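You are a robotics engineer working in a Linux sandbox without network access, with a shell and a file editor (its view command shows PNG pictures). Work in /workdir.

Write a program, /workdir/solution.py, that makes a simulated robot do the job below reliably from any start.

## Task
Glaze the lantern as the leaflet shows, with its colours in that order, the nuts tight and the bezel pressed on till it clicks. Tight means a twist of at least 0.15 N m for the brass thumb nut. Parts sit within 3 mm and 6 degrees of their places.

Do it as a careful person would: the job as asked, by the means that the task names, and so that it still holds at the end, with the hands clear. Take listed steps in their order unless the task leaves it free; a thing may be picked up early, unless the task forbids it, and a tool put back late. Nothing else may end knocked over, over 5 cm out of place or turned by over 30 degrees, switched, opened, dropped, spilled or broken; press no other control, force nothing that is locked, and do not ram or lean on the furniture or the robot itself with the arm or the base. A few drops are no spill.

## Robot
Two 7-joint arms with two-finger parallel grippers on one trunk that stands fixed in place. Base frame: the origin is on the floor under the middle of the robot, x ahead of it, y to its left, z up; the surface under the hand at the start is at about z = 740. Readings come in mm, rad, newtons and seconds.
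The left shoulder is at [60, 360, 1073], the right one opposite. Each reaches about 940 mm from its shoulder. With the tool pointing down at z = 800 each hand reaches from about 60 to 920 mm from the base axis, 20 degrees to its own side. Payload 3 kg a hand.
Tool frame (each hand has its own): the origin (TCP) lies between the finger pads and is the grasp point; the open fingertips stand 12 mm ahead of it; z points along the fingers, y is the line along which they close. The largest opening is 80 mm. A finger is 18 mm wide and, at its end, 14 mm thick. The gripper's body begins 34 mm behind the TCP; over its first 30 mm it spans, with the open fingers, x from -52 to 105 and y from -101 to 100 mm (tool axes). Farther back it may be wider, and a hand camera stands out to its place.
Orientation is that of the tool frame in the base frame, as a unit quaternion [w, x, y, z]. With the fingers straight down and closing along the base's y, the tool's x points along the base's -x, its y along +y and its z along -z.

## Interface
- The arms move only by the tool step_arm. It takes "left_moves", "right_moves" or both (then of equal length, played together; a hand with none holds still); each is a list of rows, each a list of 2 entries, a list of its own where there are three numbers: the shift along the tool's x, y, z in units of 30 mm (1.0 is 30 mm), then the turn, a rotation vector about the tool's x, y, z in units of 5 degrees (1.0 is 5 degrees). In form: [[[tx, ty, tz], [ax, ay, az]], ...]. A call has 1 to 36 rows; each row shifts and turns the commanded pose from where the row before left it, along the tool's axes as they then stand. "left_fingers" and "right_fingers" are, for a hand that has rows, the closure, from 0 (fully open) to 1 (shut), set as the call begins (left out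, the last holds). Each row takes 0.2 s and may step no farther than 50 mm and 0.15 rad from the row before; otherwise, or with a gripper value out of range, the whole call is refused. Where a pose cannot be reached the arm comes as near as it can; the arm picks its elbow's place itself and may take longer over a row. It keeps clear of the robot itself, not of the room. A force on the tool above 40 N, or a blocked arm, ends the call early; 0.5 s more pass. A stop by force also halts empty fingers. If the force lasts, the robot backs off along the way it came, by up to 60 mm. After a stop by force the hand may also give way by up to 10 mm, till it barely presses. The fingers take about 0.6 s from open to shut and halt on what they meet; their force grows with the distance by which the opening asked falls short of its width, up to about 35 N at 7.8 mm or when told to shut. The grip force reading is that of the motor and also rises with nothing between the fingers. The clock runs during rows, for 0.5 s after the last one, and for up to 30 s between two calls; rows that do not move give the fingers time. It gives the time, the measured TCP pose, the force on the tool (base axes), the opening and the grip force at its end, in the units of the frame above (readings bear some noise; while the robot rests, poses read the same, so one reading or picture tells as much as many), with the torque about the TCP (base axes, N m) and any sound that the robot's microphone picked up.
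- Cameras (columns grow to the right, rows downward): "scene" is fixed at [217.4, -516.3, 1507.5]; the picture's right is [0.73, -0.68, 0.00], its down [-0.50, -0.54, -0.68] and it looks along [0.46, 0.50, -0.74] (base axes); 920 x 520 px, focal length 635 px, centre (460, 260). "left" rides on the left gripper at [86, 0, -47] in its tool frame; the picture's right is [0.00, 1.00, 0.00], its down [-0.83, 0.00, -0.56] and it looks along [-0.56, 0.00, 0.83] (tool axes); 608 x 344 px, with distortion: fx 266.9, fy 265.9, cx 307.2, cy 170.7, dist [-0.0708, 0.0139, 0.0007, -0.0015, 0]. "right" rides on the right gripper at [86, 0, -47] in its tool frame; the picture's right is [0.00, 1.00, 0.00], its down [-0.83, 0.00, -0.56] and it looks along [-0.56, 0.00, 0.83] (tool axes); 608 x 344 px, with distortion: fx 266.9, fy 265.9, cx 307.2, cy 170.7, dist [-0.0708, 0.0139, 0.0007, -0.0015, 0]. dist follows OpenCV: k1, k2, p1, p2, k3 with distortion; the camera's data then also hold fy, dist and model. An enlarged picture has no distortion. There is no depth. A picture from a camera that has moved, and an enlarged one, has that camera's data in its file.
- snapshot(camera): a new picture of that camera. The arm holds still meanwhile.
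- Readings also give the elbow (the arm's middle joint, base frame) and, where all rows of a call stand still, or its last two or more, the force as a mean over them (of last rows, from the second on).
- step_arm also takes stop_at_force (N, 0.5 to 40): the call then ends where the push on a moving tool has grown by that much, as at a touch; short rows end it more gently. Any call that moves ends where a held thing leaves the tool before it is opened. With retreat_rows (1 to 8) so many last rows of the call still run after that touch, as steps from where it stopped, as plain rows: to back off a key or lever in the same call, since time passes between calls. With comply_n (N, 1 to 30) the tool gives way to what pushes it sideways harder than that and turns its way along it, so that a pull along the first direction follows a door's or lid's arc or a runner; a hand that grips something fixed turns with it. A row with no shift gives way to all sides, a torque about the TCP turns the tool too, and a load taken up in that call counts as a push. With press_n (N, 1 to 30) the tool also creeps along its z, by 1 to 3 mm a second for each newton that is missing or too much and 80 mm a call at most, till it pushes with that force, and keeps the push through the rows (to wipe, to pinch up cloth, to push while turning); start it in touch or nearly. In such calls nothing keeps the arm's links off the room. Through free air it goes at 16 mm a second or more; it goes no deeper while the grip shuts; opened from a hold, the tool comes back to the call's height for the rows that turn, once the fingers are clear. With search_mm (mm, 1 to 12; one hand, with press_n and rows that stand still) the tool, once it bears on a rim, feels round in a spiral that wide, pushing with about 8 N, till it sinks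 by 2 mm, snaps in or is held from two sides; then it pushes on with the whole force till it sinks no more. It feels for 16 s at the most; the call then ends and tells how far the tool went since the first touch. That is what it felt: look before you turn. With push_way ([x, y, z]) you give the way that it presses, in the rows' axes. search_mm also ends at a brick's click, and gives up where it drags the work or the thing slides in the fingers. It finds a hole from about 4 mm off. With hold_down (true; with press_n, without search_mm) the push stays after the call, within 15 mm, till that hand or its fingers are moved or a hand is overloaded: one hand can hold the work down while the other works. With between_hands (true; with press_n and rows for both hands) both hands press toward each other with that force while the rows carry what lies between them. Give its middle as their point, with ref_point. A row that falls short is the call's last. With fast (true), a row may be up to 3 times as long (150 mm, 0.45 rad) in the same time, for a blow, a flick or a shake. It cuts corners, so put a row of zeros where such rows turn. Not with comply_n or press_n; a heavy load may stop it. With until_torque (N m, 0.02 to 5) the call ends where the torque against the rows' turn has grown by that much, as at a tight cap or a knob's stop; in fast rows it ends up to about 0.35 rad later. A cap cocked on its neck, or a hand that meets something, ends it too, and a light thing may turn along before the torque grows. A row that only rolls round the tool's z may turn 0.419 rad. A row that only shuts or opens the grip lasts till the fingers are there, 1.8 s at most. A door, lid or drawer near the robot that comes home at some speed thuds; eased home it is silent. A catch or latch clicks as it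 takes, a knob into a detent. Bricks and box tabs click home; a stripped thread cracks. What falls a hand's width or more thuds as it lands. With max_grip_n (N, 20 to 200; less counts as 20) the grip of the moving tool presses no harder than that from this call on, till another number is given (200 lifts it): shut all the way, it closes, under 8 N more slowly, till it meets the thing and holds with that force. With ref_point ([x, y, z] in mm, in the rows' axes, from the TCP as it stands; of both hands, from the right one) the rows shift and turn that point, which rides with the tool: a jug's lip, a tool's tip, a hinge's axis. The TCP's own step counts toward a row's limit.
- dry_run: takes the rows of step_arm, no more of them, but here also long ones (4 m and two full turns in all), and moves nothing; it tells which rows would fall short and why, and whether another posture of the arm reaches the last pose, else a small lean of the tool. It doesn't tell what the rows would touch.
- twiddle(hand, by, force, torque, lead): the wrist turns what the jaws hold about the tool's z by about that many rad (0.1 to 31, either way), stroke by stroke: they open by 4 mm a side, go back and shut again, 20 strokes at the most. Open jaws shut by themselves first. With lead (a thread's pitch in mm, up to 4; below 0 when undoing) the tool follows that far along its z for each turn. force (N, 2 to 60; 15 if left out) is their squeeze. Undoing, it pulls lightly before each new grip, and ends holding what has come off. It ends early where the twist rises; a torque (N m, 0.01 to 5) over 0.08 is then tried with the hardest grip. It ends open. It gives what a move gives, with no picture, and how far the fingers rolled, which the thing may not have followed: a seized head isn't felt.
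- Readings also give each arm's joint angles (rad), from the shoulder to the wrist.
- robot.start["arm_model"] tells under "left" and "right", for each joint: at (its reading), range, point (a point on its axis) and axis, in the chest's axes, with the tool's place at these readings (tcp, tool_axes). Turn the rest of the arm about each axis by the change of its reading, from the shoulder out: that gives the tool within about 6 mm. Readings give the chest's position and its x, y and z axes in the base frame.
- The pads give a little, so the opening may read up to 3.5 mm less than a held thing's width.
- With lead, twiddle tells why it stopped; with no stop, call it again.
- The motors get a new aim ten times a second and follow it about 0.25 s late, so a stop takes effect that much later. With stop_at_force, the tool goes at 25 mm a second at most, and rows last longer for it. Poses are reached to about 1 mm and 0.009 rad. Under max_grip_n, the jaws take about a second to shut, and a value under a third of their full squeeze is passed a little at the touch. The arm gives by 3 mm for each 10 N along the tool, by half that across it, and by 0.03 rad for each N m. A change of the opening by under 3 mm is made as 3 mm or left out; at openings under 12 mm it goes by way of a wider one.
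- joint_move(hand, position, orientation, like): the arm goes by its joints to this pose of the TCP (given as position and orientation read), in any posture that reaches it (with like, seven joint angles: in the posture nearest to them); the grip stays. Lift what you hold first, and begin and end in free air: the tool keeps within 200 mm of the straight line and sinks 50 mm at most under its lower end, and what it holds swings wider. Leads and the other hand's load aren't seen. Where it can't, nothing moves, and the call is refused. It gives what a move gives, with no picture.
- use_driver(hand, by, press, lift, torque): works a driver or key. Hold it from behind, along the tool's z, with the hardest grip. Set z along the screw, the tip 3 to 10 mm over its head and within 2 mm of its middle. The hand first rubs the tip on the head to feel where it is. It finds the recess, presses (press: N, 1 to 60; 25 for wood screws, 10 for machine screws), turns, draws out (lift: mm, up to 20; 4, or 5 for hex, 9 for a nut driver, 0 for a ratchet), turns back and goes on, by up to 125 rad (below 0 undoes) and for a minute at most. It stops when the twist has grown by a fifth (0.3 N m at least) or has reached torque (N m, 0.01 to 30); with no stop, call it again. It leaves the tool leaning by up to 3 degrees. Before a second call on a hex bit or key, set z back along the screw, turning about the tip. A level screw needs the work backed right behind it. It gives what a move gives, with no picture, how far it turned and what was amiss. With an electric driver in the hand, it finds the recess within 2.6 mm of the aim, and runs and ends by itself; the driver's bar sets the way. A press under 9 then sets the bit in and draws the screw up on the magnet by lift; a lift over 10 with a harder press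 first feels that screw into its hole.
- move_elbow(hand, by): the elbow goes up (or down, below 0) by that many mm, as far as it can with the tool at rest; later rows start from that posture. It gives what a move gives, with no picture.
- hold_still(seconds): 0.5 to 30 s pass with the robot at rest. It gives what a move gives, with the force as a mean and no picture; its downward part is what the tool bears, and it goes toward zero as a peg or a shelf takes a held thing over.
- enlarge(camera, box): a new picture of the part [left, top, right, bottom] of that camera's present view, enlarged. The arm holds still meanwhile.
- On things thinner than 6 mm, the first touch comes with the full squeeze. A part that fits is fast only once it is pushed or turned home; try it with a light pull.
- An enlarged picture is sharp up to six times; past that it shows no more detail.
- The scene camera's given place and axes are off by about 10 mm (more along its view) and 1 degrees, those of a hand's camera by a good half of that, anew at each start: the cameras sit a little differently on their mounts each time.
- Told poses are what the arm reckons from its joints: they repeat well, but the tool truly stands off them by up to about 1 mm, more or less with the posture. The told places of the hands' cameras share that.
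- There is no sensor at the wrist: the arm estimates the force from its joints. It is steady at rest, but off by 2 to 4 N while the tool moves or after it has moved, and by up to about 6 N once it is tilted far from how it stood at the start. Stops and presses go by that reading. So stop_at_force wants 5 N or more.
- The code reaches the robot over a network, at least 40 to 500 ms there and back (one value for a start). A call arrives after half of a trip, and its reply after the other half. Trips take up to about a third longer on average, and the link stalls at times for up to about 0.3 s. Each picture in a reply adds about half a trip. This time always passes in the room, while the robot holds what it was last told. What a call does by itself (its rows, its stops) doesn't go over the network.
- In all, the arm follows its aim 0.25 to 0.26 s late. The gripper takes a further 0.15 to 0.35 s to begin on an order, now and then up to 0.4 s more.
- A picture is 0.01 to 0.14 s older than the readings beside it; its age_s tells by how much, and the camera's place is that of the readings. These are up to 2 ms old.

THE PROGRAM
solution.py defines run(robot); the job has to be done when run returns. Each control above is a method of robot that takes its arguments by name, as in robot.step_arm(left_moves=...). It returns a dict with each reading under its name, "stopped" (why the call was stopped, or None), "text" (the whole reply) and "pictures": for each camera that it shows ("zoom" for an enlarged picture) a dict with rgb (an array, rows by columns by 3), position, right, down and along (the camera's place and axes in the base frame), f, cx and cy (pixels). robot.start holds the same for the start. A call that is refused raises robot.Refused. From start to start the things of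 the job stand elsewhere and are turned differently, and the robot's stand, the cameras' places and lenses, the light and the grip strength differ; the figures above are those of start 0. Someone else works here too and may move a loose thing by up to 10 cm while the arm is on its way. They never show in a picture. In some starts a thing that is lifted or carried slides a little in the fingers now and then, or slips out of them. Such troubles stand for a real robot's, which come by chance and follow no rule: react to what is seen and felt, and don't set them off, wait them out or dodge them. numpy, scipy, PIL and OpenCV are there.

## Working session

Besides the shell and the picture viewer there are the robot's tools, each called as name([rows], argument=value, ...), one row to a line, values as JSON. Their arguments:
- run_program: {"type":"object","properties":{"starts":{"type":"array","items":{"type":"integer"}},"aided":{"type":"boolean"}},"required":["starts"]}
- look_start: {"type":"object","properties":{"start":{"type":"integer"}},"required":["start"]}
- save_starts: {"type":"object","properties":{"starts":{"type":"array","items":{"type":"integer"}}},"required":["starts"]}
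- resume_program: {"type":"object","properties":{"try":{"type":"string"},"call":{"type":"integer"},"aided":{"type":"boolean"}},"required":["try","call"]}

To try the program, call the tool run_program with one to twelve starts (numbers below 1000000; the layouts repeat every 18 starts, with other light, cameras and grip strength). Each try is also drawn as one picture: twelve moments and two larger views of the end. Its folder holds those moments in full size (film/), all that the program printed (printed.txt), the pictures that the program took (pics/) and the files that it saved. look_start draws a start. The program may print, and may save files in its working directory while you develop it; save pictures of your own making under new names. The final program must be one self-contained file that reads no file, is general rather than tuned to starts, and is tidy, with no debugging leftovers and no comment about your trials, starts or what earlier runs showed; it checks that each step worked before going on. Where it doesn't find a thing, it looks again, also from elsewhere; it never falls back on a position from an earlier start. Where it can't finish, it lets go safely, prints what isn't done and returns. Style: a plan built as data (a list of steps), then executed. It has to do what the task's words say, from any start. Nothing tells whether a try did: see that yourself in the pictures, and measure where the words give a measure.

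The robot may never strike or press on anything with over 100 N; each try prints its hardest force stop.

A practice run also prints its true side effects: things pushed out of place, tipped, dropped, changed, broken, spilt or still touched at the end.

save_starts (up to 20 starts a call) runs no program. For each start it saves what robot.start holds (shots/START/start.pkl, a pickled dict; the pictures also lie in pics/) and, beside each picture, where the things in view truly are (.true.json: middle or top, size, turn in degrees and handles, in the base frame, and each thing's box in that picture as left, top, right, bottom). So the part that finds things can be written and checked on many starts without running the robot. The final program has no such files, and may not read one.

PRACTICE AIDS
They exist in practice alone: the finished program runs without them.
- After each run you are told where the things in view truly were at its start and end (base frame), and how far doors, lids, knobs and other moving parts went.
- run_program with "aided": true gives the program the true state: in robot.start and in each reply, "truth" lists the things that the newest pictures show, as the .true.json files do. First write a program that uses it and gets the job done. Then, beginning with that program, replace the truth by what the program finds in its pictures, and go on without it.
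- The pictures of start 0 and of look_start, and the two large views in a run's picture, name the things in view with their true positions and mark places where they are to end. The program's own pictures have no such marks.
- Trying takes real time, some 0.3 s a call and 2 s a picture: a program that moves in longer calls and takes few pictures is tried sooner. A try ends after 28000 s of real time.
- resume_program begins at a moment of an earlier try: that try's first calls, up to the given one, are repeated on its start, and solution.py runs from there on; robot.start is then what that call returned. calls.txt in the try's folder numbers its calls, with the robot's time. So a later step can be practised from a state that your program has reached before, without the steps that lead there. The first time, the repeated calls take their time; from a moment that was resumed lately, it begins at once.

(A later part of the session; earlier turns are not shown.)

run_program(starts=[318,323,235,191], aided=true)

```text
start 318: the program ran to its end; ended at 474 s after 299 calls; force stops 0; side effects: none; picture: runs/030_start318/film.png
truly, at the start (base frame, mm): battery candle middle [750.0, 250.0, 805.0], turned 0.0 degrees; glass chimney middle [842.0, 230.0, 807.0], turned 0.0 degrees; orange lantern pane middle [670.0, 255.0, 795.0], turned -90.0 degrees; leaded frieze middle [670.0, -355.0, 775.0], turned -90.0 degrees; green lantern pane middle [670.0, 75.0, 795.0], turned -90.0 degrees; leaded frieze middle [670.0, -175.0, 775.0], turned -90.0 degrees; blue lantern pane middle [670.0, 165.0, 795.0], turned -90.0 degrees; leaded frieze middle [670.0, -265.0, 775.0], turned -90.0 degrees; orange lantern pane middle [605.0, 165.0, 795.0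], turned -90.0 degrees; leaded frieze middle [605.0, -265.0, 775.0], turned -90.0 degrees; green lantern pane middle [605.0, 255.0, 795.0], turned -90.0 degrees; leaded frieze middle [605.0, -355.0, 775.0], turned -90.0 degrees; blue lantern pane middle [605.0, 75.0, 795.0], turned -90.0 degrees; leaded frieze middle [605.0, -175.0, 775.0], turned -90.0 degrees; lantern roof middle [798.0, -295.0, 779.0], turned -90.0 degrees; red glass roundel middle [750.0, 150.0, 780.0], turned 0.0 degrees
truly, at the end (base frame, mm): battery candle middle [771.0, -49.0, 819.0], turned 29.0 degrees; glass chimney middle [772.0, -49.0, 821.0], turned 15.0 degrees; orange lantern pane middle [670.0, 255.0, 795.0], turned -90.0 degrees; leaded frieze middle [670.0, -355.0, 775.0], turned -90.0 degrees; green lantern pane middle [670.0, 75.0, 795.0], turned -90.0 degrees; leaded frieze middle [670.0, -175.0, 775.0], turned -90.0 degrees; blue lantern pane middle [670.0, 165.0, 795.0], turned -90.0 degrees; leaded frieze middle [670.0, -265.0, 775.0], turned -90.0 degrees; orange lantern pane middle [605.0, 165.0, 795.0], turned -90.0 degrees; leaded frieze middle [605.0, -265.0, 775.0], turned -90.0 degrees; green lantern pane middle [605.0, 255.0, 795.0], turned -90.0 degrees; leaded frieze middle [605.0, -355.0, 775.0], turned -90.0 degrees; blue lantern pane middle [605.0, 75.0, 795.0], turned -90.0 degrees; leaded frieze middle [605.0, -175.0, 775.0], turned -90.0 degrees; lantern roof middle [772.0, -49.0, 895.0], turned -90.0 degrees; red glass roundel middle [750.0, 150.0, 780.0], turned 0.0 degrees
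Stopped: dev stop. Not fitted: nut, nut, roundel, bezel.

start 323: the program ran to its end; ended at 902 s after 511 calls; force stops 0; side effects: none; picture: runs/030_start323/film.png
truly, at the start (base frame, mm): battery candle middle [750.0, 250.0, 805.0], turned 0.0 degrees; glass chimney middle [842.0, 230.0, 807.0], turned 0.0 degrees; orange lantern pane middle [670.0, 255.0, 795.0], turned -90.0 degrees; leaded frieze middle [670.0, -355.0, 775.0], turned -90.0 degrees; green lantern pane middle [670.0, 75.0, 795.0], turned -90.0 degrees; leaded frieze middle [670.0, -175.0, 775.0], turned -90.0 degrees; blue lantern pane middle [670.0, 165.0, 795.0], turned -90.0 degrees; leaded frieze middle [670.0, -265.0, 775.0], turned -90.0 degrees; orange lantern pane middle [605.0, 165.0, 795.0], turned -90.0 degrees; leaded frieze middle [605.0, -265.0, 775.0], turned -90.0 degrees; green lantern pane middle [605.0, 255.0, 795.0], turned -90.0 degrees; leaded frieze middle [605.0, -355.0, 775.0], turned -90.0 degrees; blue lantern pane middle [605.0, 75.0, 795.0], turned -90.0 degrees; leaded frieze middle [605.0, -175.0, 775.0], turned -90.0 degrees; lantern roof middle [798.0, -295.0, 779.0], turned -90.0 degrees; red glass roundel middle [750.0, 150.0, 780.0], turned 0.0 degrees
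truly, at the end (base frame, mm): battery candle middle [771.0, -50.0, 819.0], turned 30.0 degrees; glass chimney middle [771.0, -51.0, 821.0], turned 0.0 degrees; orange lantern pane middle [670.0, 255.0, 795.0], turned -90.0 degrees; leaded frieze middle [670.0, -355.0, 775.0], turned -90.0 degrees; green lantern pane middle [670.0, 75.0, 795.0], turned -90.0 degrees; leaded frieze middle [670.0, -175.0, 775.0], turned -90.0 degrees; blue lantern pane middle [670.0, 165.0, 795.0], turned -90.0 degrees; leaded frieze middle [670.0, -265.0, 775.0], turned -90.0 degrees; orange lantern pane middle [605.0, 165.0, 795.0], turned -90.0 degrees; leaded frieze middle [605.0, -265.0, 775.0], turned -90.0 degrees; green lantern pane middle [605.0, 255.0, 795.0], turned -90.0 degrees; leaded frieze middle [605.0, -355.0, 775.0], turned -90.0 degrees; blue lantern pane middle [605.0, 75.0, 795.0], turned -90.0 degrees; leaded frieze middle [605.0, -175.0, 775.0], turned -90.0 degrees; lantern roof middle [770.0, -50.0, 895.0], turned -90.0 degrees; red glass roundel middle [750.0, 150.0, 780.0], turned 0.0 degrees
Stopped: no nut was found that can be brought to its seat. Not fitted: nut, nut, nut, roundel, bezel.

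start 235: the program ran to its end; ended at 628 s after 434 calls; force stops 0; side effects: none; picture: runs/030_start235/film.png
truly, at the start (base frame, mm): battery candle middle [750.0, 200.0, 805.0], turned 0.0 degrees; glass chimney middle [842.0, 180.0, 807.0], turned 0.0 degrees; orange lantern pane middle [670.0, 205.0, 795.0], turned -90.0 degrees; leaded frieze middle [670.0, -405.0, 775.0], turned -90.0 degrees; green lantern pane middle [670.0, 25.0, 795.0], turned -90.0 degrees; leaded frieze middle [670.0, -225.0, 775.0], turned -90.0 degrees; blue lantern pane middle [670.0, 115.0, 795.0], turned -90.0 degrees; leaded frieze middle [670.0, -315.0, 775.0], turned -90.0 degrees; orange lantern pane middle [605.0, 115.0, 795.0], turned -90.0 degrees; leaded frieze middle [605.0, -315.0, 775.0], turned -90.0 degrees; green lantern pane middle [605.0, 205.0, 795.0], turned -90.0 degrees; leaded frieze middle [605.0, -405.0, 775.0], turned -90.0 degrees; blue lantern pane middle [605.0, 25.0, 795.0], turned -90.0 degrees; leaded frieze middle [605.0, -225.0, 775.0], turned -90.0 degrees; lantern roof middle [798.0, -345.0, 779.0], turned -90.0 degrees; red glass roundel middle [750.0, 100.0, 780.0], turned 0.0 degrees
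truly, at the end (base frame, mm): battery candle middle [772.0, -99.0, 819.0], turned -1.0 degrees; glass chimney middle [772.0, -100.0, 821.0], turned -1.0 degrees; orange lantern pane middle [670.0, 205.0, 795.0], turned -90.0 degrees; leaded frieze middle [670.0, -405.0, 775.0], turned -90.0 degrees; green lantern pane middle [670.0, 25.0, 795.0], turned -90.0 degrees; leaded frieze middle [670.0, -225.0, 775.0], turned -90.0 degrees; blue lantern pane middle [670.0, 115.0, 795.0], turned -90.0 degrees; leaded frieze middle [670.0, -315.0, 775.0], turned -90.0 degrees; orange lantern pane middle [605.0, 115.0, 795.0], turned -90.0 degrees; leaded frieze middle [605.0, -315.0, 775.0], turned -90.0 degrees; green lantern pane middle [605.0, 205.0, 795.0], turned -90.0 degrees; leaded frieze middle [605.0, -405.0, 775.0], turned -90.0 degrees; blue lantern pane middle [605.0, 25.0, 795.0], turned -90.0 degrees; leaded frieze middle [605.0, -225.0, 775.0], turned -90.0 degrees; lantern roof middle [772.0, -100.0, 895.0], turned -91.0 degrees; red glass roundel middle [750.0, 100.0, 780.0], turned 0.0 degrees
Stopped: dev stop. Not fitted: nut, nut, roundel, bezel.

start 191: the program ran to its end; ended at 493 s after 340 calls; force stops 0; side effects: none; picture: runs/030_start191/film.png
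truly, at the start (base frame, mm): battery candle middle [750.0, 250.0, 805.0], turned 0.0 degrees; glass chimney middle [842.0, 230.0, 807.0], turned 0.0 degrees; orange lantern pane middle [670.0, 255.0, 795.0], turned -90.0 degrees; leaded frieze middle [670.0, -355.0, 775.0], turned -90.0 degrees; green lantern pane middle [670.0, 75.0, 795.0], turned -90.0 degrees; leaded frieze middle [670.0, -175.0, 775.0], turned -90.0 degrees; blue lantern pane middle [670.0, 165.0, 795.0], turned -90.0 degrees; leaded frieze middle [670.0, -265.0, 775.0], turned -90.0 degrees; orange lantern pane middle [605.0, 165.0, 795.0], turned -90.0 degrees; leaded frieze middle [605.0, -265.0, 775.0], turned -90.0 degrees; green lantern pane middle [605.0, 255.0, 795.0], turned -90.0 degrees; leaded frieze middle [605.0, -355.0, 775.0], turned -90.0 degrees; blue lantern pane middle [605.0, 75.0, 795.0], turned -90.0 degrees; leaded frieze middle [605.0, -175.0, 775.0], turned -90.0 degrees; lantern roof middle [798.0, -295.0, 779.0], turned -90.0 degrees; red glass roundel middle [750.0, 150.0, 780.0], turned 0.0 degrees
truly, at the end (base frame, mm): battery candle middle [771.0, -49.0, 819.0], turned 30.0 degrees; glass chimney middle [771.0, -50.0, 821.0], turned 15.0 degrees; orange lantern pane middle [670.0, 255.0, 795.0], turned -90.0 degrees; leaded frieze middle [670.0, -355.0, 775.0], turned -90.0 degrees; green lantern pane middle [670.0, 75.0, 795.0], turned -90.0 degrees; leaded frieze middle [670.0, -175.0, 775.0], turned -90.0 degrees; blue lantern pane middle [670.0, 165.0, 795.0], turned -90.0 degrees; leaded frieze middle [670.0, -265.0, 775.0], turned -90.0 degrees; orange lantern pane middle [605.0, 165.0, 795.0], turned -90.0 degrees; leaded frieze middle [605.0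, -265.0, 775.0], turned -90.0 degrees; green lantern pane middle [605.0, 255.0, 795.0], turned -90.0 degrees; leaded frieze middle [605.0, -355.0, 775.0], turned -90.0 degrees; blue lantern pane middle [605.0, 75.0, 795.0], turned -90.0 degrees; leaded frieze middle [605.0, -175.0, 775.0], turned -90.0 degrees; lantern roof middle [770.0, -50.0, 895.0], turned -90.0 degrees; red glass roundel middle [750.0, 150.0, 780.0], turned 0.0 degrees
Stopped: dev stop. Not fitted: nut, nut, roundel, bezel.
```

```bash
cd /workdir && for s in 318 191; do echo == $s; grep -n "PEEK\|\.T\|== " runs/030_start$s/log.txt | cut -c1-190 | tail -50; done; grep -n "==\|LOST\|LOOK\|found\|RESCUE\|POSTURE\|HEARD" runs/030_start323/log.txt | cut -c1-220
```

```text
== 318
217: 340    .T r 11 ok [829.4 -14.3 897.0] y-15 e [-0.4 -0.1 -0.0] 0.2 F [-1 -3 1] Tz -0.05 Tt 0.06 gap 20.5 j [0.6 1.1 -0.2] 
218: 340  PEEK after []
222: 345  PEEK before []
223: 348    .T r 11 ok [830.3 -14.3 896.7] y-15 e [0.4 0.1 -0.3] 0.2 F [0 0 2] Tz -0.08 Tt 0.01 gap 21.2 j [0.6 1.1 -0.2] 
224: 348  PEEK after []
228: 354  PEEK before []
229: 357    .T r 11 ok [830.9 -14.3 896.6] y-15 e [1.2 -0.2 -0.4] 0.2 F [5 0 -1] Tz -0.03 Tt 0.05 gap 21.2 j [0.6 1.1 -0.2] 
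230: 357  PEEK after []
234: 363  PEEK before []
235: 367    .T r 11 ok [829.9 -14.2 896.7] y-15 e [0.0 -0.2 -0.3] 0.2 F [3 2 1] Tz -0.10 Tt -0.08 gap 20.5 j [0.6 1.1 -0.2] 
236: 367  PEEK after []
240: 373  PEEK before []
241: 376    .T r 11 ok [829.7 -14.3 896.8] y-15 e [-0.2 -0.1 -0.2] 0.5 F [3 3 0] Tz -0.03 Tt -0.02 gap 21.2 j [0.6 1.1 -0.2] 
242: 376  PEEK after []
246: 381  PEEK before []
247: 385    .T r 11 ok [829.4 -14.2 896.9] y-15 e [-0.4 0.1 -0.1] 0.3 F [-3 -0 -2] Tz -0.10 Tt -0.06 gap 20.7 j [0.6 1.1 -0.2] 
248: 385  PEEK after []
252: 391  PEEK before []
253: 394    .T r 11 ok [829.8 -14.0 897.9] y-15 e [0.0 0.3 0.9] 0.1 F [3 2 4] Tz -0.09 Tt -0.05 gap 20.5 j [0.6 1.1 -0.2] 
254: 394  PEEK after []
258: 400  PEEK before []
259: 403    .T r 11 ok [828.1 -13.3 896.4] y-15 e [-1.7 0.7 -0.6] 0.2 F [-2 -2 2] Tz -0.20 Tt -0.23 gap 21.2 j [0.6 1.1 -0.2] 
260: 403  PEEK after []
264: 407  PEEK before []
265: 410    .T r 11 ok [829.7 -13.6 896.7] y-15 e [-0.4 0.3 -0.3] 0.4 F [-2 -7 -1] Tz -0.13 Tt -0.11 gap 20.7 j [0.6 1.1 -0.2] 
266: 410  PEEK after []
270: 415  PEEK before []
271: 418    .T r 11 ok [830.0 -13.8 896.5] y-15 e [-0.2 -0.1 -0.5] 0.4 F [1 -3 2] Tz -0.01 Tt -0.00 gap 21.2 j [0.6 1.1 -0.2] 
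272: 418  PEEK after []
276: 423  PEEK before []
277: 424    .T r 11 NO [830.8 -15.2 896.8] y70 e [0.5 -1.3 -0.2] 84.7 F [2 2 -0] Tz 0.16 Tt 0.17 gap 20.7 j [0.2 1.2 0.4] row 2 (right hand): the torque grew by the amount asked; the command
278: 424  PEEK after []
282: 428  PEEK before []
283: 432    .T r 11 ok [830.2 -13.8 897.4] y-15 e [-0.1 0.1 0.4] 0.2 F [1 0 0] Tz 0.28 Tt 0.35 gap 21.2 j [0.6 1.1 -0.2] 
284: 432  PEEK after []
288: 436  PEEK before []
289: 440    .T r 11 ok [830.7 -14.0 897.8] y-15 e [0.5 -0.2 0.8] 0.3 F [-1 -2 0] Tz 0.02 Tt 0.11 gap 20.9 j [0.6 1.1 -0.2] 
290: 440  PEEK after []
294: 446  PEEK before []
295: 447    .T r 11 NO [831.3 -14.1 897.7] y69 e [1.1 -0.2 0.7] 84.3 F [-4 -2 3] Tz 0.15 Tt 0.24 gap 20.5 j [0.2 1.2 0.4] row 2 (right hand): the torque grew by the amount asked; the command
296: 447  PEEK after []
300: 451  PEEK before []
301: 452    .T r 11 NO [830.5 -16.0 897.1] y69 e [0.3 -2.1 0.1] 83.7 F [1 2 2] Tz 0.14 Tt 0.23 gap 20.5 j [0.2 1.1 0.4] row 2 (right hand): the torque grew by the amount asked; the commanded
302: 452  PEEK after []
306: 456  PEEK before []
307: 457    .T r 11 NO [831.0 -14.7 896.7] y70 e [0.8 -0.8 -0.3] 84.8 F [2 2 0] Tz -0.07 Tt -0.07 gap 20.5 j [0.2 1.2 0.4] row 2 (right hand): the torque grew by the amount asked; the comman
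308: 457  PEEK after []
312: 461  PEEK before []
313: 462    .T r 11 NO [830.6 -16.1 897.0] y68 e [0.4 -2.2 -0.0] 83.4 F [-2 0 1] Tz -0.08 Tt 0.06 gap 20.5 j [0.2 1.2 0.3] row 2 (right hand): the torque grew by the amount asked; the comman
314: 462  PEEK after []
== 191
258: 372    .T r 8 ok [829.8 -14.7 897.3] y-5 e [-0.2 0.3 -0.4] 0.1 F [-3 -1 0] Tz 0.23 Tt 0.19 gap 21.2 j [0.5 1.1 -0.1] 
259: 372  PEEK after []
263: 376  PEEK before []
264: 378    .T r 8 ok [830.0 -14.7 897.9] y-5 e [0.0 0.0 0.2] 0.6 F [-4 -4 0] Tz 0.15 Tt 0.13 gap 20.5 j [0.5 1.2 -0.1] 
265: 378  PEEK after []
269: 383  PEEK before []
270: 385    .T r 8 ok [830.9 -14.8 897.5] y-5 e [0.6 -0.1 -0.2] 0.5 F [-1 -3 1] Tz 0.16 Tt 0.13 gap 21.2 j [0.5 1.2 -0.1] 
271: 385  PEEK after []
275: 390  PEEK before []
276: 392    .T r 8 ok [830.1 -14.8 897.1] y-5 e [-0.3 -0.0 -0.6] 0.2 F [1 -4 -1] Tz 0.18 Tt 0.13 gap 21.2 j [0.5 1.2 -0.1] 
277: 392  PEEK after []
281: 397  PEEK before []
282: 399    .T r 8 ok [830.2 -14.8 897.8] y-5 e [-0.0 0.0 0.1] 0.4 F [4 -1 0] Tz 0.13 Tt 0.13 gap 20.5 j [0.5 1.1 -0.1] 
283: 399  PEEK after []
287: 404  PEEK before []
288: 406    .T r 8 ok [830.2 -14.6 897.4] y-5 e [0.2 0.2 -0.3] 0.5 F [-0 -1 2] Tz 0.27 Tt 0.25 gap 20.9 j [0.5 1.2 -0.1] 
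289: 406  PEEK after []
293: 411  PEEK before []
294: 413    .T r 8 ok [830.5 -14.6 896.4] y-5 e [0.4 -0.0 -1.3] 0.6 F [3 3 -1] Tz 0.10 Tt 0.12 gap 21.2 j [0.5 1.1 -0.1] 
295: 413  PEEK after []
299: 418  PEEK before []
300: 420    .T r 8 ok [830.0 -14.6 897.7] y-6 e [-0.0 -0.0 0.0] 0.9 F [-0 -1 -0] Tz 0.14 Tt 0.12 gap 20.5 j [0.5 1.2 -0.1] 
301: 420  PEEK after []
305: 424  PEEK before []
306: 427    .T r 8 ok [829.9 -14.5 897.9] y-5 e [0.0 0.1 0.2] 0.7 F [-1 -2 1] Tz 0.04 Tt 0.03 gap 20.9 j [0.5 1.1 -0.1] 
307: 427  PEEK after []
311: 431  PEEK before []
312: 434    .T r 8 ok [830.2 -14.6 897.4] y-5 e [0.1 -0.1 -0.3] 0.5 F [0 -0 0] Tz 0.03 Tt 0.04 gap 21.2 j [0.5 1.2 -0.1] 
313: 434  PEEK after []
317: 439  PEEK before []
318: 441    .T r 8 ok [830.4 -14.7 897.0] y-5 e [0.3 -0.1 -0.7] 0.6 F [-1 -2 0] Tz 0.19 Tt 0.15 gap 20.9 j [0.5 1.2 -0.1] 
319: 441  PEEK after []
323: 446  PEEK before []
324: 448    .T r 8 ok [829.5 -14.5 896.8] y-5 e [-0.5 0.2 -0.9] 0.5 F [-5 -3 0] Tz 0.10 Tt 0.09 gap 20.9 j [0.5 1.2 -0.1] 
325: 448  PEEK after []
329: 453  PEEK before []
330: 455    .T r 8 ok [830.0 -14.6 897.2] y-5 e [-0.1 -0.0 -0.5] 0.1 F [-2 0 -1] Tz 0.19 Tt 0.20 gap 21.2 j [0.5 1.1 -0.1] 
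331: 455  PEEK after []
335: 461  PEEK before []
336: 463    .T r 8 NO [831.1 -14.5 897.7] y45 e [0.7 0.1 0.0] 49.9 F [-2 1 -0] Tz 0.13 Tt 0.11 gap 20.5 j [0.3 1.1 0.2] row 3 (right hand): the torque grew by the amount asked; the commanded
337: 463  PEEK after []
341: 466  PEEK before []
342: 468    .T r 8 NO [830.7 -15.2 897.7] y38 e [0.3 -0.6 0.0] 42.4 F [-2 -3 2] Tz 0.18 Tt 0.17 gap 20.5 j [0.3 1.1 0.1] row 4 (right hand): the torque grew by the amount asked; the commande
343: 468  PEEK after []
347: 472  PEEK before []
348: 473    .T r 8 NO [830.6 -14.8 897.6] y31 e [0.2 -0.2 -0.1] 35.6 F [1 -0 -0] Tz 0.06 Tt -0.01 gap 20.5 j [0.4 1.1 0.1] row 5 (right hand): the torque grew by the amount asked; the comman
349: 473  PEEK after []
353: 478  PEEK before []
354: 481    .T r 8 NO [829.2 -15.7 897.1] y28 e [-1.2 -1.1 -0.6] 33.1 F [-1 -2 1] Tz 0.09 Tt 0.04 gap 20.5 j [0.4 1.1 0.1] row 6 (right hand): the torque grew by the amount asked; the comman
355: 481  PEEK after []
25:  66  found roof wall 127 [28 -243]0/0.96/0.53
26:  66  found orange pane wall 152 [-166 214]0/0.97/0.41 [-101 304]0/0.96/0.40
27:  66  found green pane wall 161 [-166 303]0/0.92/0.55 [-100 124]1/0.93/0.35
28:  66  found blue pane wall 185 [-100 214]1/0.98/0.40 [-165 124]0/0.95/0.31
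29:  66  found candle wall 190 [-21 300]0/0.94/0.46
30:  66  found frieze wall 215 [-99 -304]0/0.99/0.60 [-100 -214]0/0.97/0.56 [-165 -215]1/1.00/0.52 [-164 -305]-0/0.99/0.53 [-100 -124]0/0.98/0.52 [-165 -125]1/0.97/0.46
31:  66  found bezel wall 220 [72 174]0/0.96/0.38
32:  66  found roundel wall 226 [-21 200]0/1.00/0.51
33:  66  found nut wall 233 [-151 -55]0/0.98/0.39 [-149 54]0/0.97/0.34 [-149 -2]0/0.98/0.33
34:  66  found chimney wall 239 [71 280]0/0.93/0.35
37:  66 == 0 candle -0 left cost 9 w36 tilt 10 drop 1.2 stroke 0 from [-21 300] call 37 wall 239
59: 118 == 1 chimney -0 left cost 4 w51 tilt 15 drop 0.0 stroke 0 from [72 281] call 53 wall 305
80: 141 == 2 roof -0 right cost 0 w51 tilt 0 drop 0.0 stroke 0 from [29 -243] call 68 wall 374
103: 167 == 3 nut -0 right cost 38 w22 tilt 20 drop 0.0 stroke 80 from [-152 -55] call 85 wall 442
210: 293  LOOK 
214: 302  found nut wall 809 [-153 -59]0/0.98/0.42
218: 315  POSTURE nut [57, 58, 59] tilt 0 yaw -0 at [-153.5 -60.1 8.5] [0.64 0.22 0.21 0.16 0.24 0.23 0.17 0.19 0.22 0.20] ends [0 0 0 104] 
219: 315 == 3 nut -0 right cost 40 w22 tilt 20 drop 0.0 stroke 80 from [-153 -60] call 182 wall 829
325: 438  LOOK 
329: 447  found nut wall 1295 [-153 -65]-0/0.98/0.38
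334: 462  POSTURE nut [84, 85, 86] tilt 0 yaw 0 at [-153.2 -65.1 8.5] [0.63 0.23 0.18 0.14 0.19 0.20 0.17 0.16 0.17 0.21] ends [0 0 0 105] 
335: 462 == 3 nut -0 right cost 40 w22 tilt 20 drop 0.0 stroke 80 from [-153 -65] call 279 wall 1321
436: 585  LOOK 
440: 594  found nut wall 1719 [-153 -71]-0/0.91/0.45
444: 608  POSTURE nut [109, 110, 111] tilt 0 yaw 0 at [-153.9 -70.9 8.0] [0.61 0.23 0.18 0.17 0.20 0.21 0.16 0.17 0.21 0.22] ends [0 0 0 104] 
445: 608 == 3 nut -0 right cost 40 w22 tilt 20 drop 0.0 stroke 80 from [-154 -71] call 372 wall 1741
546: 730  LOOK 
550: 738  found nut wall 2116 [-154 -72]-0/0.94/0.25
555: 753  POSTURE nut [134, 135, 136] tilt 90 yaw 173 at [-153.9 -74.4 11.1] [0.16 0.24 0.19 0.19 0.20 0.22 0.21 0.18 0.17 0.18] ends [0 30 5 53] 
557: 753  RESCUE 36s False
558: 753 == 3 turn nut right cost 39 w16 tilt 90 -> 90 hand y71 t0 -> y18 t0 to [-45 -226] call 467
567: 786  LOOK 
571: 794  found nut wall 2204 [-152 -74]-0/0.87/0.30
576: 808  POSTURE nut [141, 142, 143] tilt 90 yaw -1 at [-154.2 -74.6 11.0] [0.19 0.24 0.18 0.16 0.16 0.21 0.21 0.19 0.22 0.15] ends [11 54 0 30] 
578: 808  RESCUE 60s False
579: 808 == 3 turn nut right cost 39 w16 tilt 90 -> 90 hand y77 t0 -> y78 t-0 to [-57 -219] call 488
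590: 852  LOOK 
594: 860  found nut wall 2322 [-153 -73]0/0.94/0.28
599: 875  POSTURE nut [148, 149, 150] tilt 90 yaw -3 at [-152.5 -76.4 11.4] [0.22 0.24 0.22 0.17 0.21 0.22 0.21 0.18 0.20 0.14] ends [22 54 5 30] 
600: 875  RESCUE 20s None
```

```bash
cd /workdir && sed -n 103,213p runs/030_start323/log.txt | cut -c1-200
```

```text
 167 == 3 nut -0 right cost 38 w22 tilt 20 drop 0.0 stroke 80 from [-152 -55] call 85 wall 442
 173    .m l 13 ok [599.7 560.2 1028.9] y0 e [-0.3 0.2 -0.6] 0.3 F [1 0 -2] Tz 0.13 Tt 0.13 gap 0.0 j [-0.1 0.1 -0.3] 
 176    .m r 9 ok [619.3 -106.7 846.7] y60 e [0.5 -0.9 0.6] 0.2 F [-0 -3 1] Tz 0.01 Tt -0.05 gap 34.5 j [0.1 0.5 0.3] 
 176    sup nut [33] 0.73
 177    .m r 2 ok [619.9 -105.7 797.3] y60 e [-0.5 0.7 -0.5] 0.1 F [-1 -2 -0] Tz 0.04 Tt 0.00 gap 34.5 j [0.1 0.6 0.3] 
 178    .F r 5 ok [620.9 -106.1 776.1] y60 e [0.5 0.3 0.3] 0.1 F [-1 -1 2] Tz 0.13 Tt 0.04 gap 34.5 j [0.1 0.7 0.3] 
 180    .g r 1 ok [620.8 -106.1 775.9] y60 e [0.4 0.3 0.1] 0.1 F [-1 -2 1] Tz 0.11 Tt 0.06 gap 21.2 j [0.1 0.7 0.3] 
 181    .m r 3 ok [620.4 -106.3 796.2] y60 e [0.0 0.1 0.4] 0.1 F [-1 -2 0] Tz 0.09 Tt 0.03 gap 21.2 j [0.1 0.6 0.3] 
 181  pick d [1.6 -0.6 -0.3 0.0 -0.0 -0.0] 
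 184    .m r 13 ok [831.8 -15.7 914.0] y65 e [0.3 -0.1 -0.1] 0.3 F [-1 -2 1] Tz 0.11 Tt 0.07 gap 21.2 j [0.3 1.1 0.2] 
 187    .m l 13 ok [635.3 186.5 1045.8] y-60 e [0.1 -0.9 -0.1] 0.1 F [-0 0 -0] Tz 0.23 Tt 0.07 gap 0.0 j [0.2 0.0 -0.0] 
 187    sup nut [35, 34] 0.37
 187    sup nut [35, 34] 0.44
 187    sup nut [35, 34] 0.34
 187  hover v35 sup 0.34 d [3.5 -0.2 -1.6 -0.0 0.1 0.0] base d [-0.5 -0.6 0.0 0.1] at [770.8 -50.9 758.9 0.4] 
 189    .m r 1 ok [829.7 -19.6 915.8] y65 e [0.3 -0.4 0.0] 0.2 F [-0 -2 0] Tz 0.03 Tt -0.01 gap 21.2 j [0.3 1.1 0.2] 
 189    sup nut [37, 36] 0.40
 189    sup nut [37, 36] 0.50
 189    sup nut [37, 36] 0.36
 189  hover v37 sup 0.36 d [3.6 -0.4 -1.0 0.0 0.2 -0.0] base d [-0.1 -0.1 0.1 -0.1] at [770.7 -51.0 759.0 0.3] 
 191    .m r 1 ok [827.4 -22.5 917.3] y65 e [0.0 0.0 0.4] 0.2 F [-2 -1 0] Tz -0.06 Tt -0.03 gap 21.2 j [0.3 1.1 0.2] 
 191    sup nut [39, 38] 0.56
 191    sup nut [39, 38] 0.48
 191    sup nut [39, 38] 0.37
 191  hover v39 sup 0.37 d [1.2 -0.4 -0.0 0.0 0.0 -0.1] base d [0.3 -0.2 0.3 -0.1] at [771.0 -51.2 759.3 0.2] 
 193    .m r 1 ok [827.0 -24.2 906.9] y65 e [0.1 -0.5 -0.3] 0.2 F [-0 -2 1] Tz 0.03 Tt 0.00 gap 21.2 j [0.3 1.1 0.2] 
 194    .F r 5 ok [827.0 -23.5 902.1] y65 e [0.1 0.2 2.4] 0.1 F [-2 -2 6] Tz 0.09 Tt 0.07 gap 21.2 j [0.3 1.1 0.2] 
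 197    .m r 14 ok [821.0 -12.9 902.2] y-14 e [-1.0 0.2 1.6] 0.5 F [-1 -1 2] Tz -0.01 Tt -0.06 gap 21.2 j [0.7 1.1 -0.3] 
 198    .m r 2 ok [820.6 -13.1 905.8] y-14 e [-0.4 -0.2 -0.4] 0.2 F [-1 1 -1] Tz -0.04 Tt -0.02 gap 21.2 j [0.7 1.1 -0.3] 
 199    .m r 2 ok [820.6 -13.2 918.0] y-14 e [-0.4 -0.3 0.8] 0.2 F [-0 -0 -2] Tz -0.04 Tt -0.05 gap 21.2 j [0.7 1.0 -0.3] 
 202    .m r 11 ok [826.4 -23.2 916.8] y65 e [-0.5 0.5 -0.4] 0.3 F [-1 -2 0] Tz 0.02 Tt -0.02 gap 21.2 j [0.3 1.0 0.2] 
 202    sup nut [41, 40] 0.42
 202    sup nut [41, 40] 0.46
 202    sup nut [41, 40] 0.36
 202  hover v41 sup 0.36 d [-0.8 0.1 -0.1 0.0 -0.0 0.0] base d [-0.4 -0.2 0.0 0.0] at [770.6 -51.4 759.3 0.2] 
 204    .m r 1 ok [826.8 -23.9 907.7] y65 e [-0.1 -0.6 0.3] 0.3 F [-1 -3 1] Tz 0.08 Tt 0.04 gap 21.2 j [0.3 1.1 0.2] 
 205    .F r 5 ok [827.5 -23.0 902.0] y65 e [0.6 0.3 2.1] 0.3 F [-1 -2 4] Tz 0.06 Tt 0.05 gap 21.2 j [0.3 1.1 0.2] 
 208    .m r 14 ok [822.7 -13.5 902.1] y-15 e [-0.3 -0.2 1.6] 0.5 F [-0 0 3] Tz 0.09 Tt 0.06 gap 21.2 j [0.7 1.1 -0.4] 
 210    .m r 2 ok [822.4 -13.5 905.4] y-15 e [-0.3 0.0 -0.7] 0.3 F [-1 -0 -1] Tz 0.11 Tt 0.06 gap 21.2 j [0.7 1.1 -0.4] 
 210    .m r 2 ok [822.6 -13.7 917.7] y-14 e [-0.1 -0.2 0.3] 0.3 F [-0 -0 -1] Tz 0.08 Tt 0.01 gap 21.2 j [0.7 1.0 -0.4] 
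 213    .m r 11 ok [826.6 -23.8 917.7] y66 e [-0.3 -0.5 0.3] 0.3 F [-1 -2 0] Tz 0.05 Tt 0.04 gap 21.2 j [0.3 1.0 0.2] 
 213    sup nut [43, 42] 0.49
 213    sup nut [43, 42] 0.52
 213    sup nut [43, 42] 0.43
 213  hover v43 sup 0.43 d [0.2 -0.2 -0.3 0.0 0.1 -0.0] base d [0.3 0.3 0.2 0.0] at [770.8 -51.0 759.5 0.2] 
 215    .m r 1 ok [826.9 -21.6 908.7] y66 e [0.0 0.2 0.8] 0.4 F [-0 -1 0] Tz 0.11 Tt 0.08 gap 21.2 j [0.3 1.1 0.2] 
 216    .F r 5 ok [827.3 -22.1 902.3] y65 e [0.4 -0.3 1.9] 0.2 F [-3 -1 4] Tz 0.13 Tt 0.14 gap 21.2 j [0.3 1.1 0.2] 
 220    .m r 14 ok [822.3 -12.8 902.4] y-15 e [-0.3 -0.6 1.6] 0.4 F [0 -1 1] Tz 0.12 Tt 0.07 gap 21.2 j [0.7 1.1 -0.4] 
 221    .m r 2 ok [821.6 -13.2 905.4] y-15 e [-0.7 -0.4 -1.0] 0.3 F [-1 -0 -1] Tz 0.00 Tt -0.03 gap 21.2 j [0.7 1.1 -0.4] 
 222    .m r 2 ok [821.9 -13.6 917.4] y-15 e [-0.4 -0.8 -0.5] 0.3 F [-0 -1 -0] Tz 0.02 Tt -0.07 gap 21.2 j [0.7 1.1 -0.4] 
 225    .m r 11 ok [827.2 -22.9 917.9] y65 e [0.3 0.2 0.0] 0.5 F [-1 -2 -0] Tz 0.10 Tt 0.10 gap 21.2 j [0.3 1.0 0.2] 
 225    sup nut [45, 44] 0.54
 225    sup nut [45, 44] 0.52
 225    sup nut [45, 44] 0.39
 225  hover v45 sup 0.39 d [-0.0 0.6 -0.4 -0.0 0.1 0.2] base d [-0.1 -0.1 0.1 -0.0] at [770.7 -51.1 759.6 0.2] 
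 226    .m r 1 ok [827.8 -25.1 908.4] y65 e [0.5 -0.4 0.1] 0.3 F [-2 -3 0] Tz 0.11 Tt 0.11 gap 21.2 j [0.3 1.1 0.2] 
 228    .F r 5 ok [827.2 -24.4 902.1] y66 e [-0.1 0.3 1.3] 0.4 F [-1 -3 3] Tz 0.09 Tt 0.09 gap 21.2 j [0.3 1.1 0.2] 
 231    .m r 14 ok [822.2 -15.0 902.3] y-14 e [-0.3 -0.3 1.7] 0.5 F [-3 -1 4] Tz 0.07 Tt 0.00 gap 21.2 j [0.7 1.1 -0.4] 
 232    .m r 2 ok [822.0 -15.4 905.7] y-14 e [-0.2 -0.4 -0.6] 0.2 F [-0 0 -1] Tz -0.01 Tt -0.04 gap 21.2 j [0.7 1.1 -0.4] 
 233    .m r 2 ok [821.9 -15.3 918.4] y-14 e [-0.3 -0.3 0.1] 0.2 F [-1 -1 0] Tz 0.00 Tt -0.04 gap 21.2 j [0.7 1.1 -0.4] 
 236    .m r 10 ok [827.1 -23.9 918.0] y65 e [-0.2 -0.5 -0.3] 0.4 F [0 -1 1] Tz 0.07 Tt 0.01 gap 21.2 j [0.3 1.0 0.1] 
 236    sup nut [47, 46] 0.44
 236    sup nut [47, 46] 0.42
 236    sup nut [47, 46] 0.40
 236  hover v47 sup 0.40 d [0.5 -0.2 0.3 -0.0 0.0 -0.0] base d [-0.2 -0.1 0.1 0.1] at [770.5 -51.2 759.7 0.3] 
 238    .m r 1 ok [827.4 -23.7 908.0] y65 e [-0.4 0.1 -0.2] 0.3 F [-1 -3 -0] Tz 0.13 Tt 0.11 gap 21.2 j [0.3 1.1 0.1] 
 239    .F r 5 ok [827.7 -23.4 902.3] y65 e [-0.1 0.4 1.6] 0.3 F [1 -2 3] Tz 0.13 Tt 0.08 gap 21.2 j [0.3 1.1 0.1] 
 243    .m r 14 ok [821.7 -13.0 902.4] y-15 e [-1.1 0.1 1.6] 0.4 F [-1 -1 2] Tz 0.14 Tt 0.07 gap 21.2 j [0.7 1.1 -0.4] 
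 244    .m r 2 ok [821.3 -13.1 906.1] y-14 e [-0.4 -0.1 -0.3] 0.3 F [-0 -1 -1] Tz 0.10 Tt 0.05 gap 21.2 j [0.7 1.1 -0.4] 
 245    .m r 2 ok [821.2 -13.2 918.5] y-14 e [-0.5 -0.2 0.3] 0.3 F [-1 0 -0] Tz 0.09 Tt 0.06 gap 21.2 j [0.7 1.0 -0.4] 
 247    .m r 11 ok [826.3 -23.7 918.4] y65 e [-0.4 0.1 0.2] 0.3 F [-1 -2 1] Tz 0.13 Tt 0.08 gap 21.2 j [0.3 1.0 0.1] 
 247    sup nut [49, 48] 0.50
 247    sup nut [49, 48] 0.38
 247    sup nut [49, 48] 0.36
 247  hover v49 sup 0.36 d [-0.9 0.2 0.9 -0.0 -0.0 0.0] base d [-0.0 -0.0 0.1 0.1] at [770.5 -51.2 759.8 0.3] 
 249    .m r 1 ok [825.9 -23.2 907.2] y66 e [-0.2 -0.2 -0.1] 0.4 F [-1 -3 1] Tz -0.01 Tt -0.05 gap 21.2 j [0.3 1.0 0.1] 
 251    .F r 5 ok [826.1 -23.4 902.3] y66 e [0.0 -0.4 2.5] 0.4 F [-2 -1 3] Tz 0.03 Tt 0.04 gap 21.2 j [0.3 1.1 0.1] 
 254    .m r 14 ok [821.2 -14.1 902.4] y-15 e [-0.6 -0.1 1.6] 0.4 F [-0 -1 2] Tz -0.04 Tt -0.06 gap 21.2 j [0.7 1.1 -0.4] 
 255    .m r 2 ok [820.4 -14.0 906.5] y-14 e [-0.8 0.1 0.1] 0.2 F [-0 -0 -1] Tz 0.00 Tt -0.01 gap 21.2 j [0.7 1.1 -0.4] 
 256    .m r 2 ok [820.5 -14.1 917.3] y-14 e [-0.7 0.0 -0.0] 0.2 F [-1 1 -1] Tz -0.04 Tt 0.00 gap 21.2 j [0.7 1.1 -0.4] 
 259    .m r 11 ok [827.0 -23.1 916.8] y65 e [-0.2 -0.1 -0.5] 0.4 F [-0 -2 -0] Tz 0.11 Tt 0.10 gap 21.2 j [0.3 1.0 0.1] 
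 259    sup nut [51, 50] 0.50
 259    sup nut [51, 50] 0.53
 259    sup nut [51, 50] 0.41
 259  hover v51 sup 0.41 d [0.5 -0.3 -0.8 0.0 0.1 -0.1] base d [-0.1 0.4 -0.2 -0.0] at [770.4 -50.8 759.7 0.3] 
 260    .m r 1 ok [825.9 -20.3 907.8] y65 e [-0.7 0.2 -0.2] 0.5 F [-0 -1 1] Tz 0.04 Tt 0.03 gap 21.2 j [0.3 1.0 0.1] 
 262    .F r 5 ok [826.4 -20.6 902.4] y66 e [-0.2 -0.1 1.9] 0.4 F [-2 -2 3] Tz 0.08 Tt 0.08 gap 21.2 j [0.3 1.1 0.1] 
 265    .m r 14 ok [820.3 -9.9 902.3] y-15 e [-1.4 0.6 1.4] 0.4 F [-1 -0 3] Tz 0.04 Tt 0.07 gap 21.2 j [0.7 1.1 -0.4] 
 266    .m r 2 ok [819.3 -9.1 905.9] y-14 e [-1.0 0.8 -0.4] 0.4 F [-2 0 -1] Tz 0.10 Tt 0.06 gap 21.2 j [0.7 1.1 -0.4] 
 267    .m r 2 ok [819.2 -9.5 918.7] y-14 e [-1.1 0.4 0.7] 0.4 F [-0 0 -1] Tz 0.03 Tt 0.03 gap 21.2 j [0.7 1.1 -0.4] 
 270    .m r 11 ok [826.3 -23.3 917.1] y65 e [-0.3 -0.2 -0.9] 0.5 F [0 -1 -0] Tz 0.09 Tt 0.01 gap 21.2 j [0.3 1.0 0.1] 
 270    sup nut [53, 52] 0.53
 270    sup nut [53, 52] 0.48
 270    sup nut [53, 52] 0.40
 270  hover v53 sup 0.40 d [0.1 -0.1 0.1 0.0 0.1 -0.0] base d [0.4 -0.0 0.1 -0.1] at [770.8 -50.9 759.7 0.2] 
 272    .m r 1 ok [827.7 -25.9 908.4] y65 e [0.8 -0.1 0.4] 0.4 F [-1 -2 0] Tz 0.11 Tt 0.06 gap 21.2 j [0.3 1.0 0.1] 
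 273    .F r 5 ok [827.2 -25.2 902.4] y65 e [0.3 0.6 1.9] 0.2 F [-0 -3 4] Tz 0.15 Tt 0.07 gap 21.2 j [0.3 1.0 0.1] 
 276    .m r 14 ok [821.3 -14.3 902.4] y-15 e [-1.1 0.8 1.5] 0.2 F [-2 -3 4] Tz 0.05 Tt -0.04 gap 21.2 j [0.7 1.1 -0.4] 
 277    .m r 2 ok [820.3 -14.0 906.2] y-14 e [-1.0 0.3 -0.2] 0.3 F [-0 1 -1] Tz -0.09 Tt -0.07 gap 21.2 j [0.7 1.1 -0.4] 
 278    .m r 2 ok [820.3 -13.9 918.7] y-14 e [-1.0 0.4 0.7] 0.3 F [-2 -1 -1] Tz -0.02 Tt -0.03 gap 21.2 j [0.7 1.1 -0.4] 
 281    .m r 10 ok [826.9 -23.6 917.1] y65 e [0.0 -0.4 -0.9] 0.3 F [-1 -2 0] Tz 0.18 Tt 0.17 gap 21.2 j [0.3 1.0 0.1] 
 284    .m l 13 ok [599.9 560.7 1029.0] y-0 e [-0.1 0.7 -0.5] 0.2 F [-2 -1 -0] Tz -0.02 Tt -0.02 gap 0.0 j [-0.1 0.1 -0.3] 
 287    .m r 13 ok [616.5 -112.4 803.6] y60 e [0.5 0.3 -0.3] 0.2 F [-1 -2 1] Tz 0.15 Tt 0.14 gap 21.2 j [0.2 0.6 0.2] 
 290    .F r 9 ok [616.5 -112.3 778.4] y60 e [0.5 0.4 0.5] 0.1 F [-1 -2 -0] Tz 0.04 Tt -0.00 gap 21.2 j [0.2 0.6 0.3] 
 290    .m r 1 ok [616.9 -111.6 779.0] y60 e [0.4 0.7 0.3] 0.1 F [-1 -2 0] Tz 0.04 Tt -0.01 gap 21.2 j [0.2 0.6 0.3] 
 292    .g r 1 ok [616.9 -111.6 779.1] y60 e [0.4 0.7 0.4] 0.4 F [-1 -2 1] Tz 0.09 Tt 0.02 gap 27.2 j [0.2 0.6 0.3] 
 293    .m r 5 ok [616.5 -111.6 852.5] y60 e [0.0 0.7 -0.2] 0.4 F [-2 -2 -1] Tz 0.00 Tt 0.03 gap 27.2 j [0.2 0.5 0.2] 
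 293  LOOK 
 297    .m r 17 ok [519.0 -75.6 1012.9] y-16 e [-0.5 2.1 -0.0] 0.4 F [-0 -1 -1] Tz 0.03 Tt 0.03 gap 0.0 j [0.6 0.0 -0.0] 
 299    .m r 8 ok [534.7 -166.3 1012.9] y34 e [0.2 -0.8 -0.0] 0.2 F [-0 0 -1] Tz 0.06 Tt 0.06 gap 0.0 j [0.5 -0.0 -0.1] 
 302    .m r 8 ok [611.8 -210.5 1012.6] y84 e [0.5 -0.0 -0.3] 0.4 F [-1 -1 -0] Tz 0.09 Tt 0.09 gap 0.0 j [0.4 0.1 -0.1] 
```

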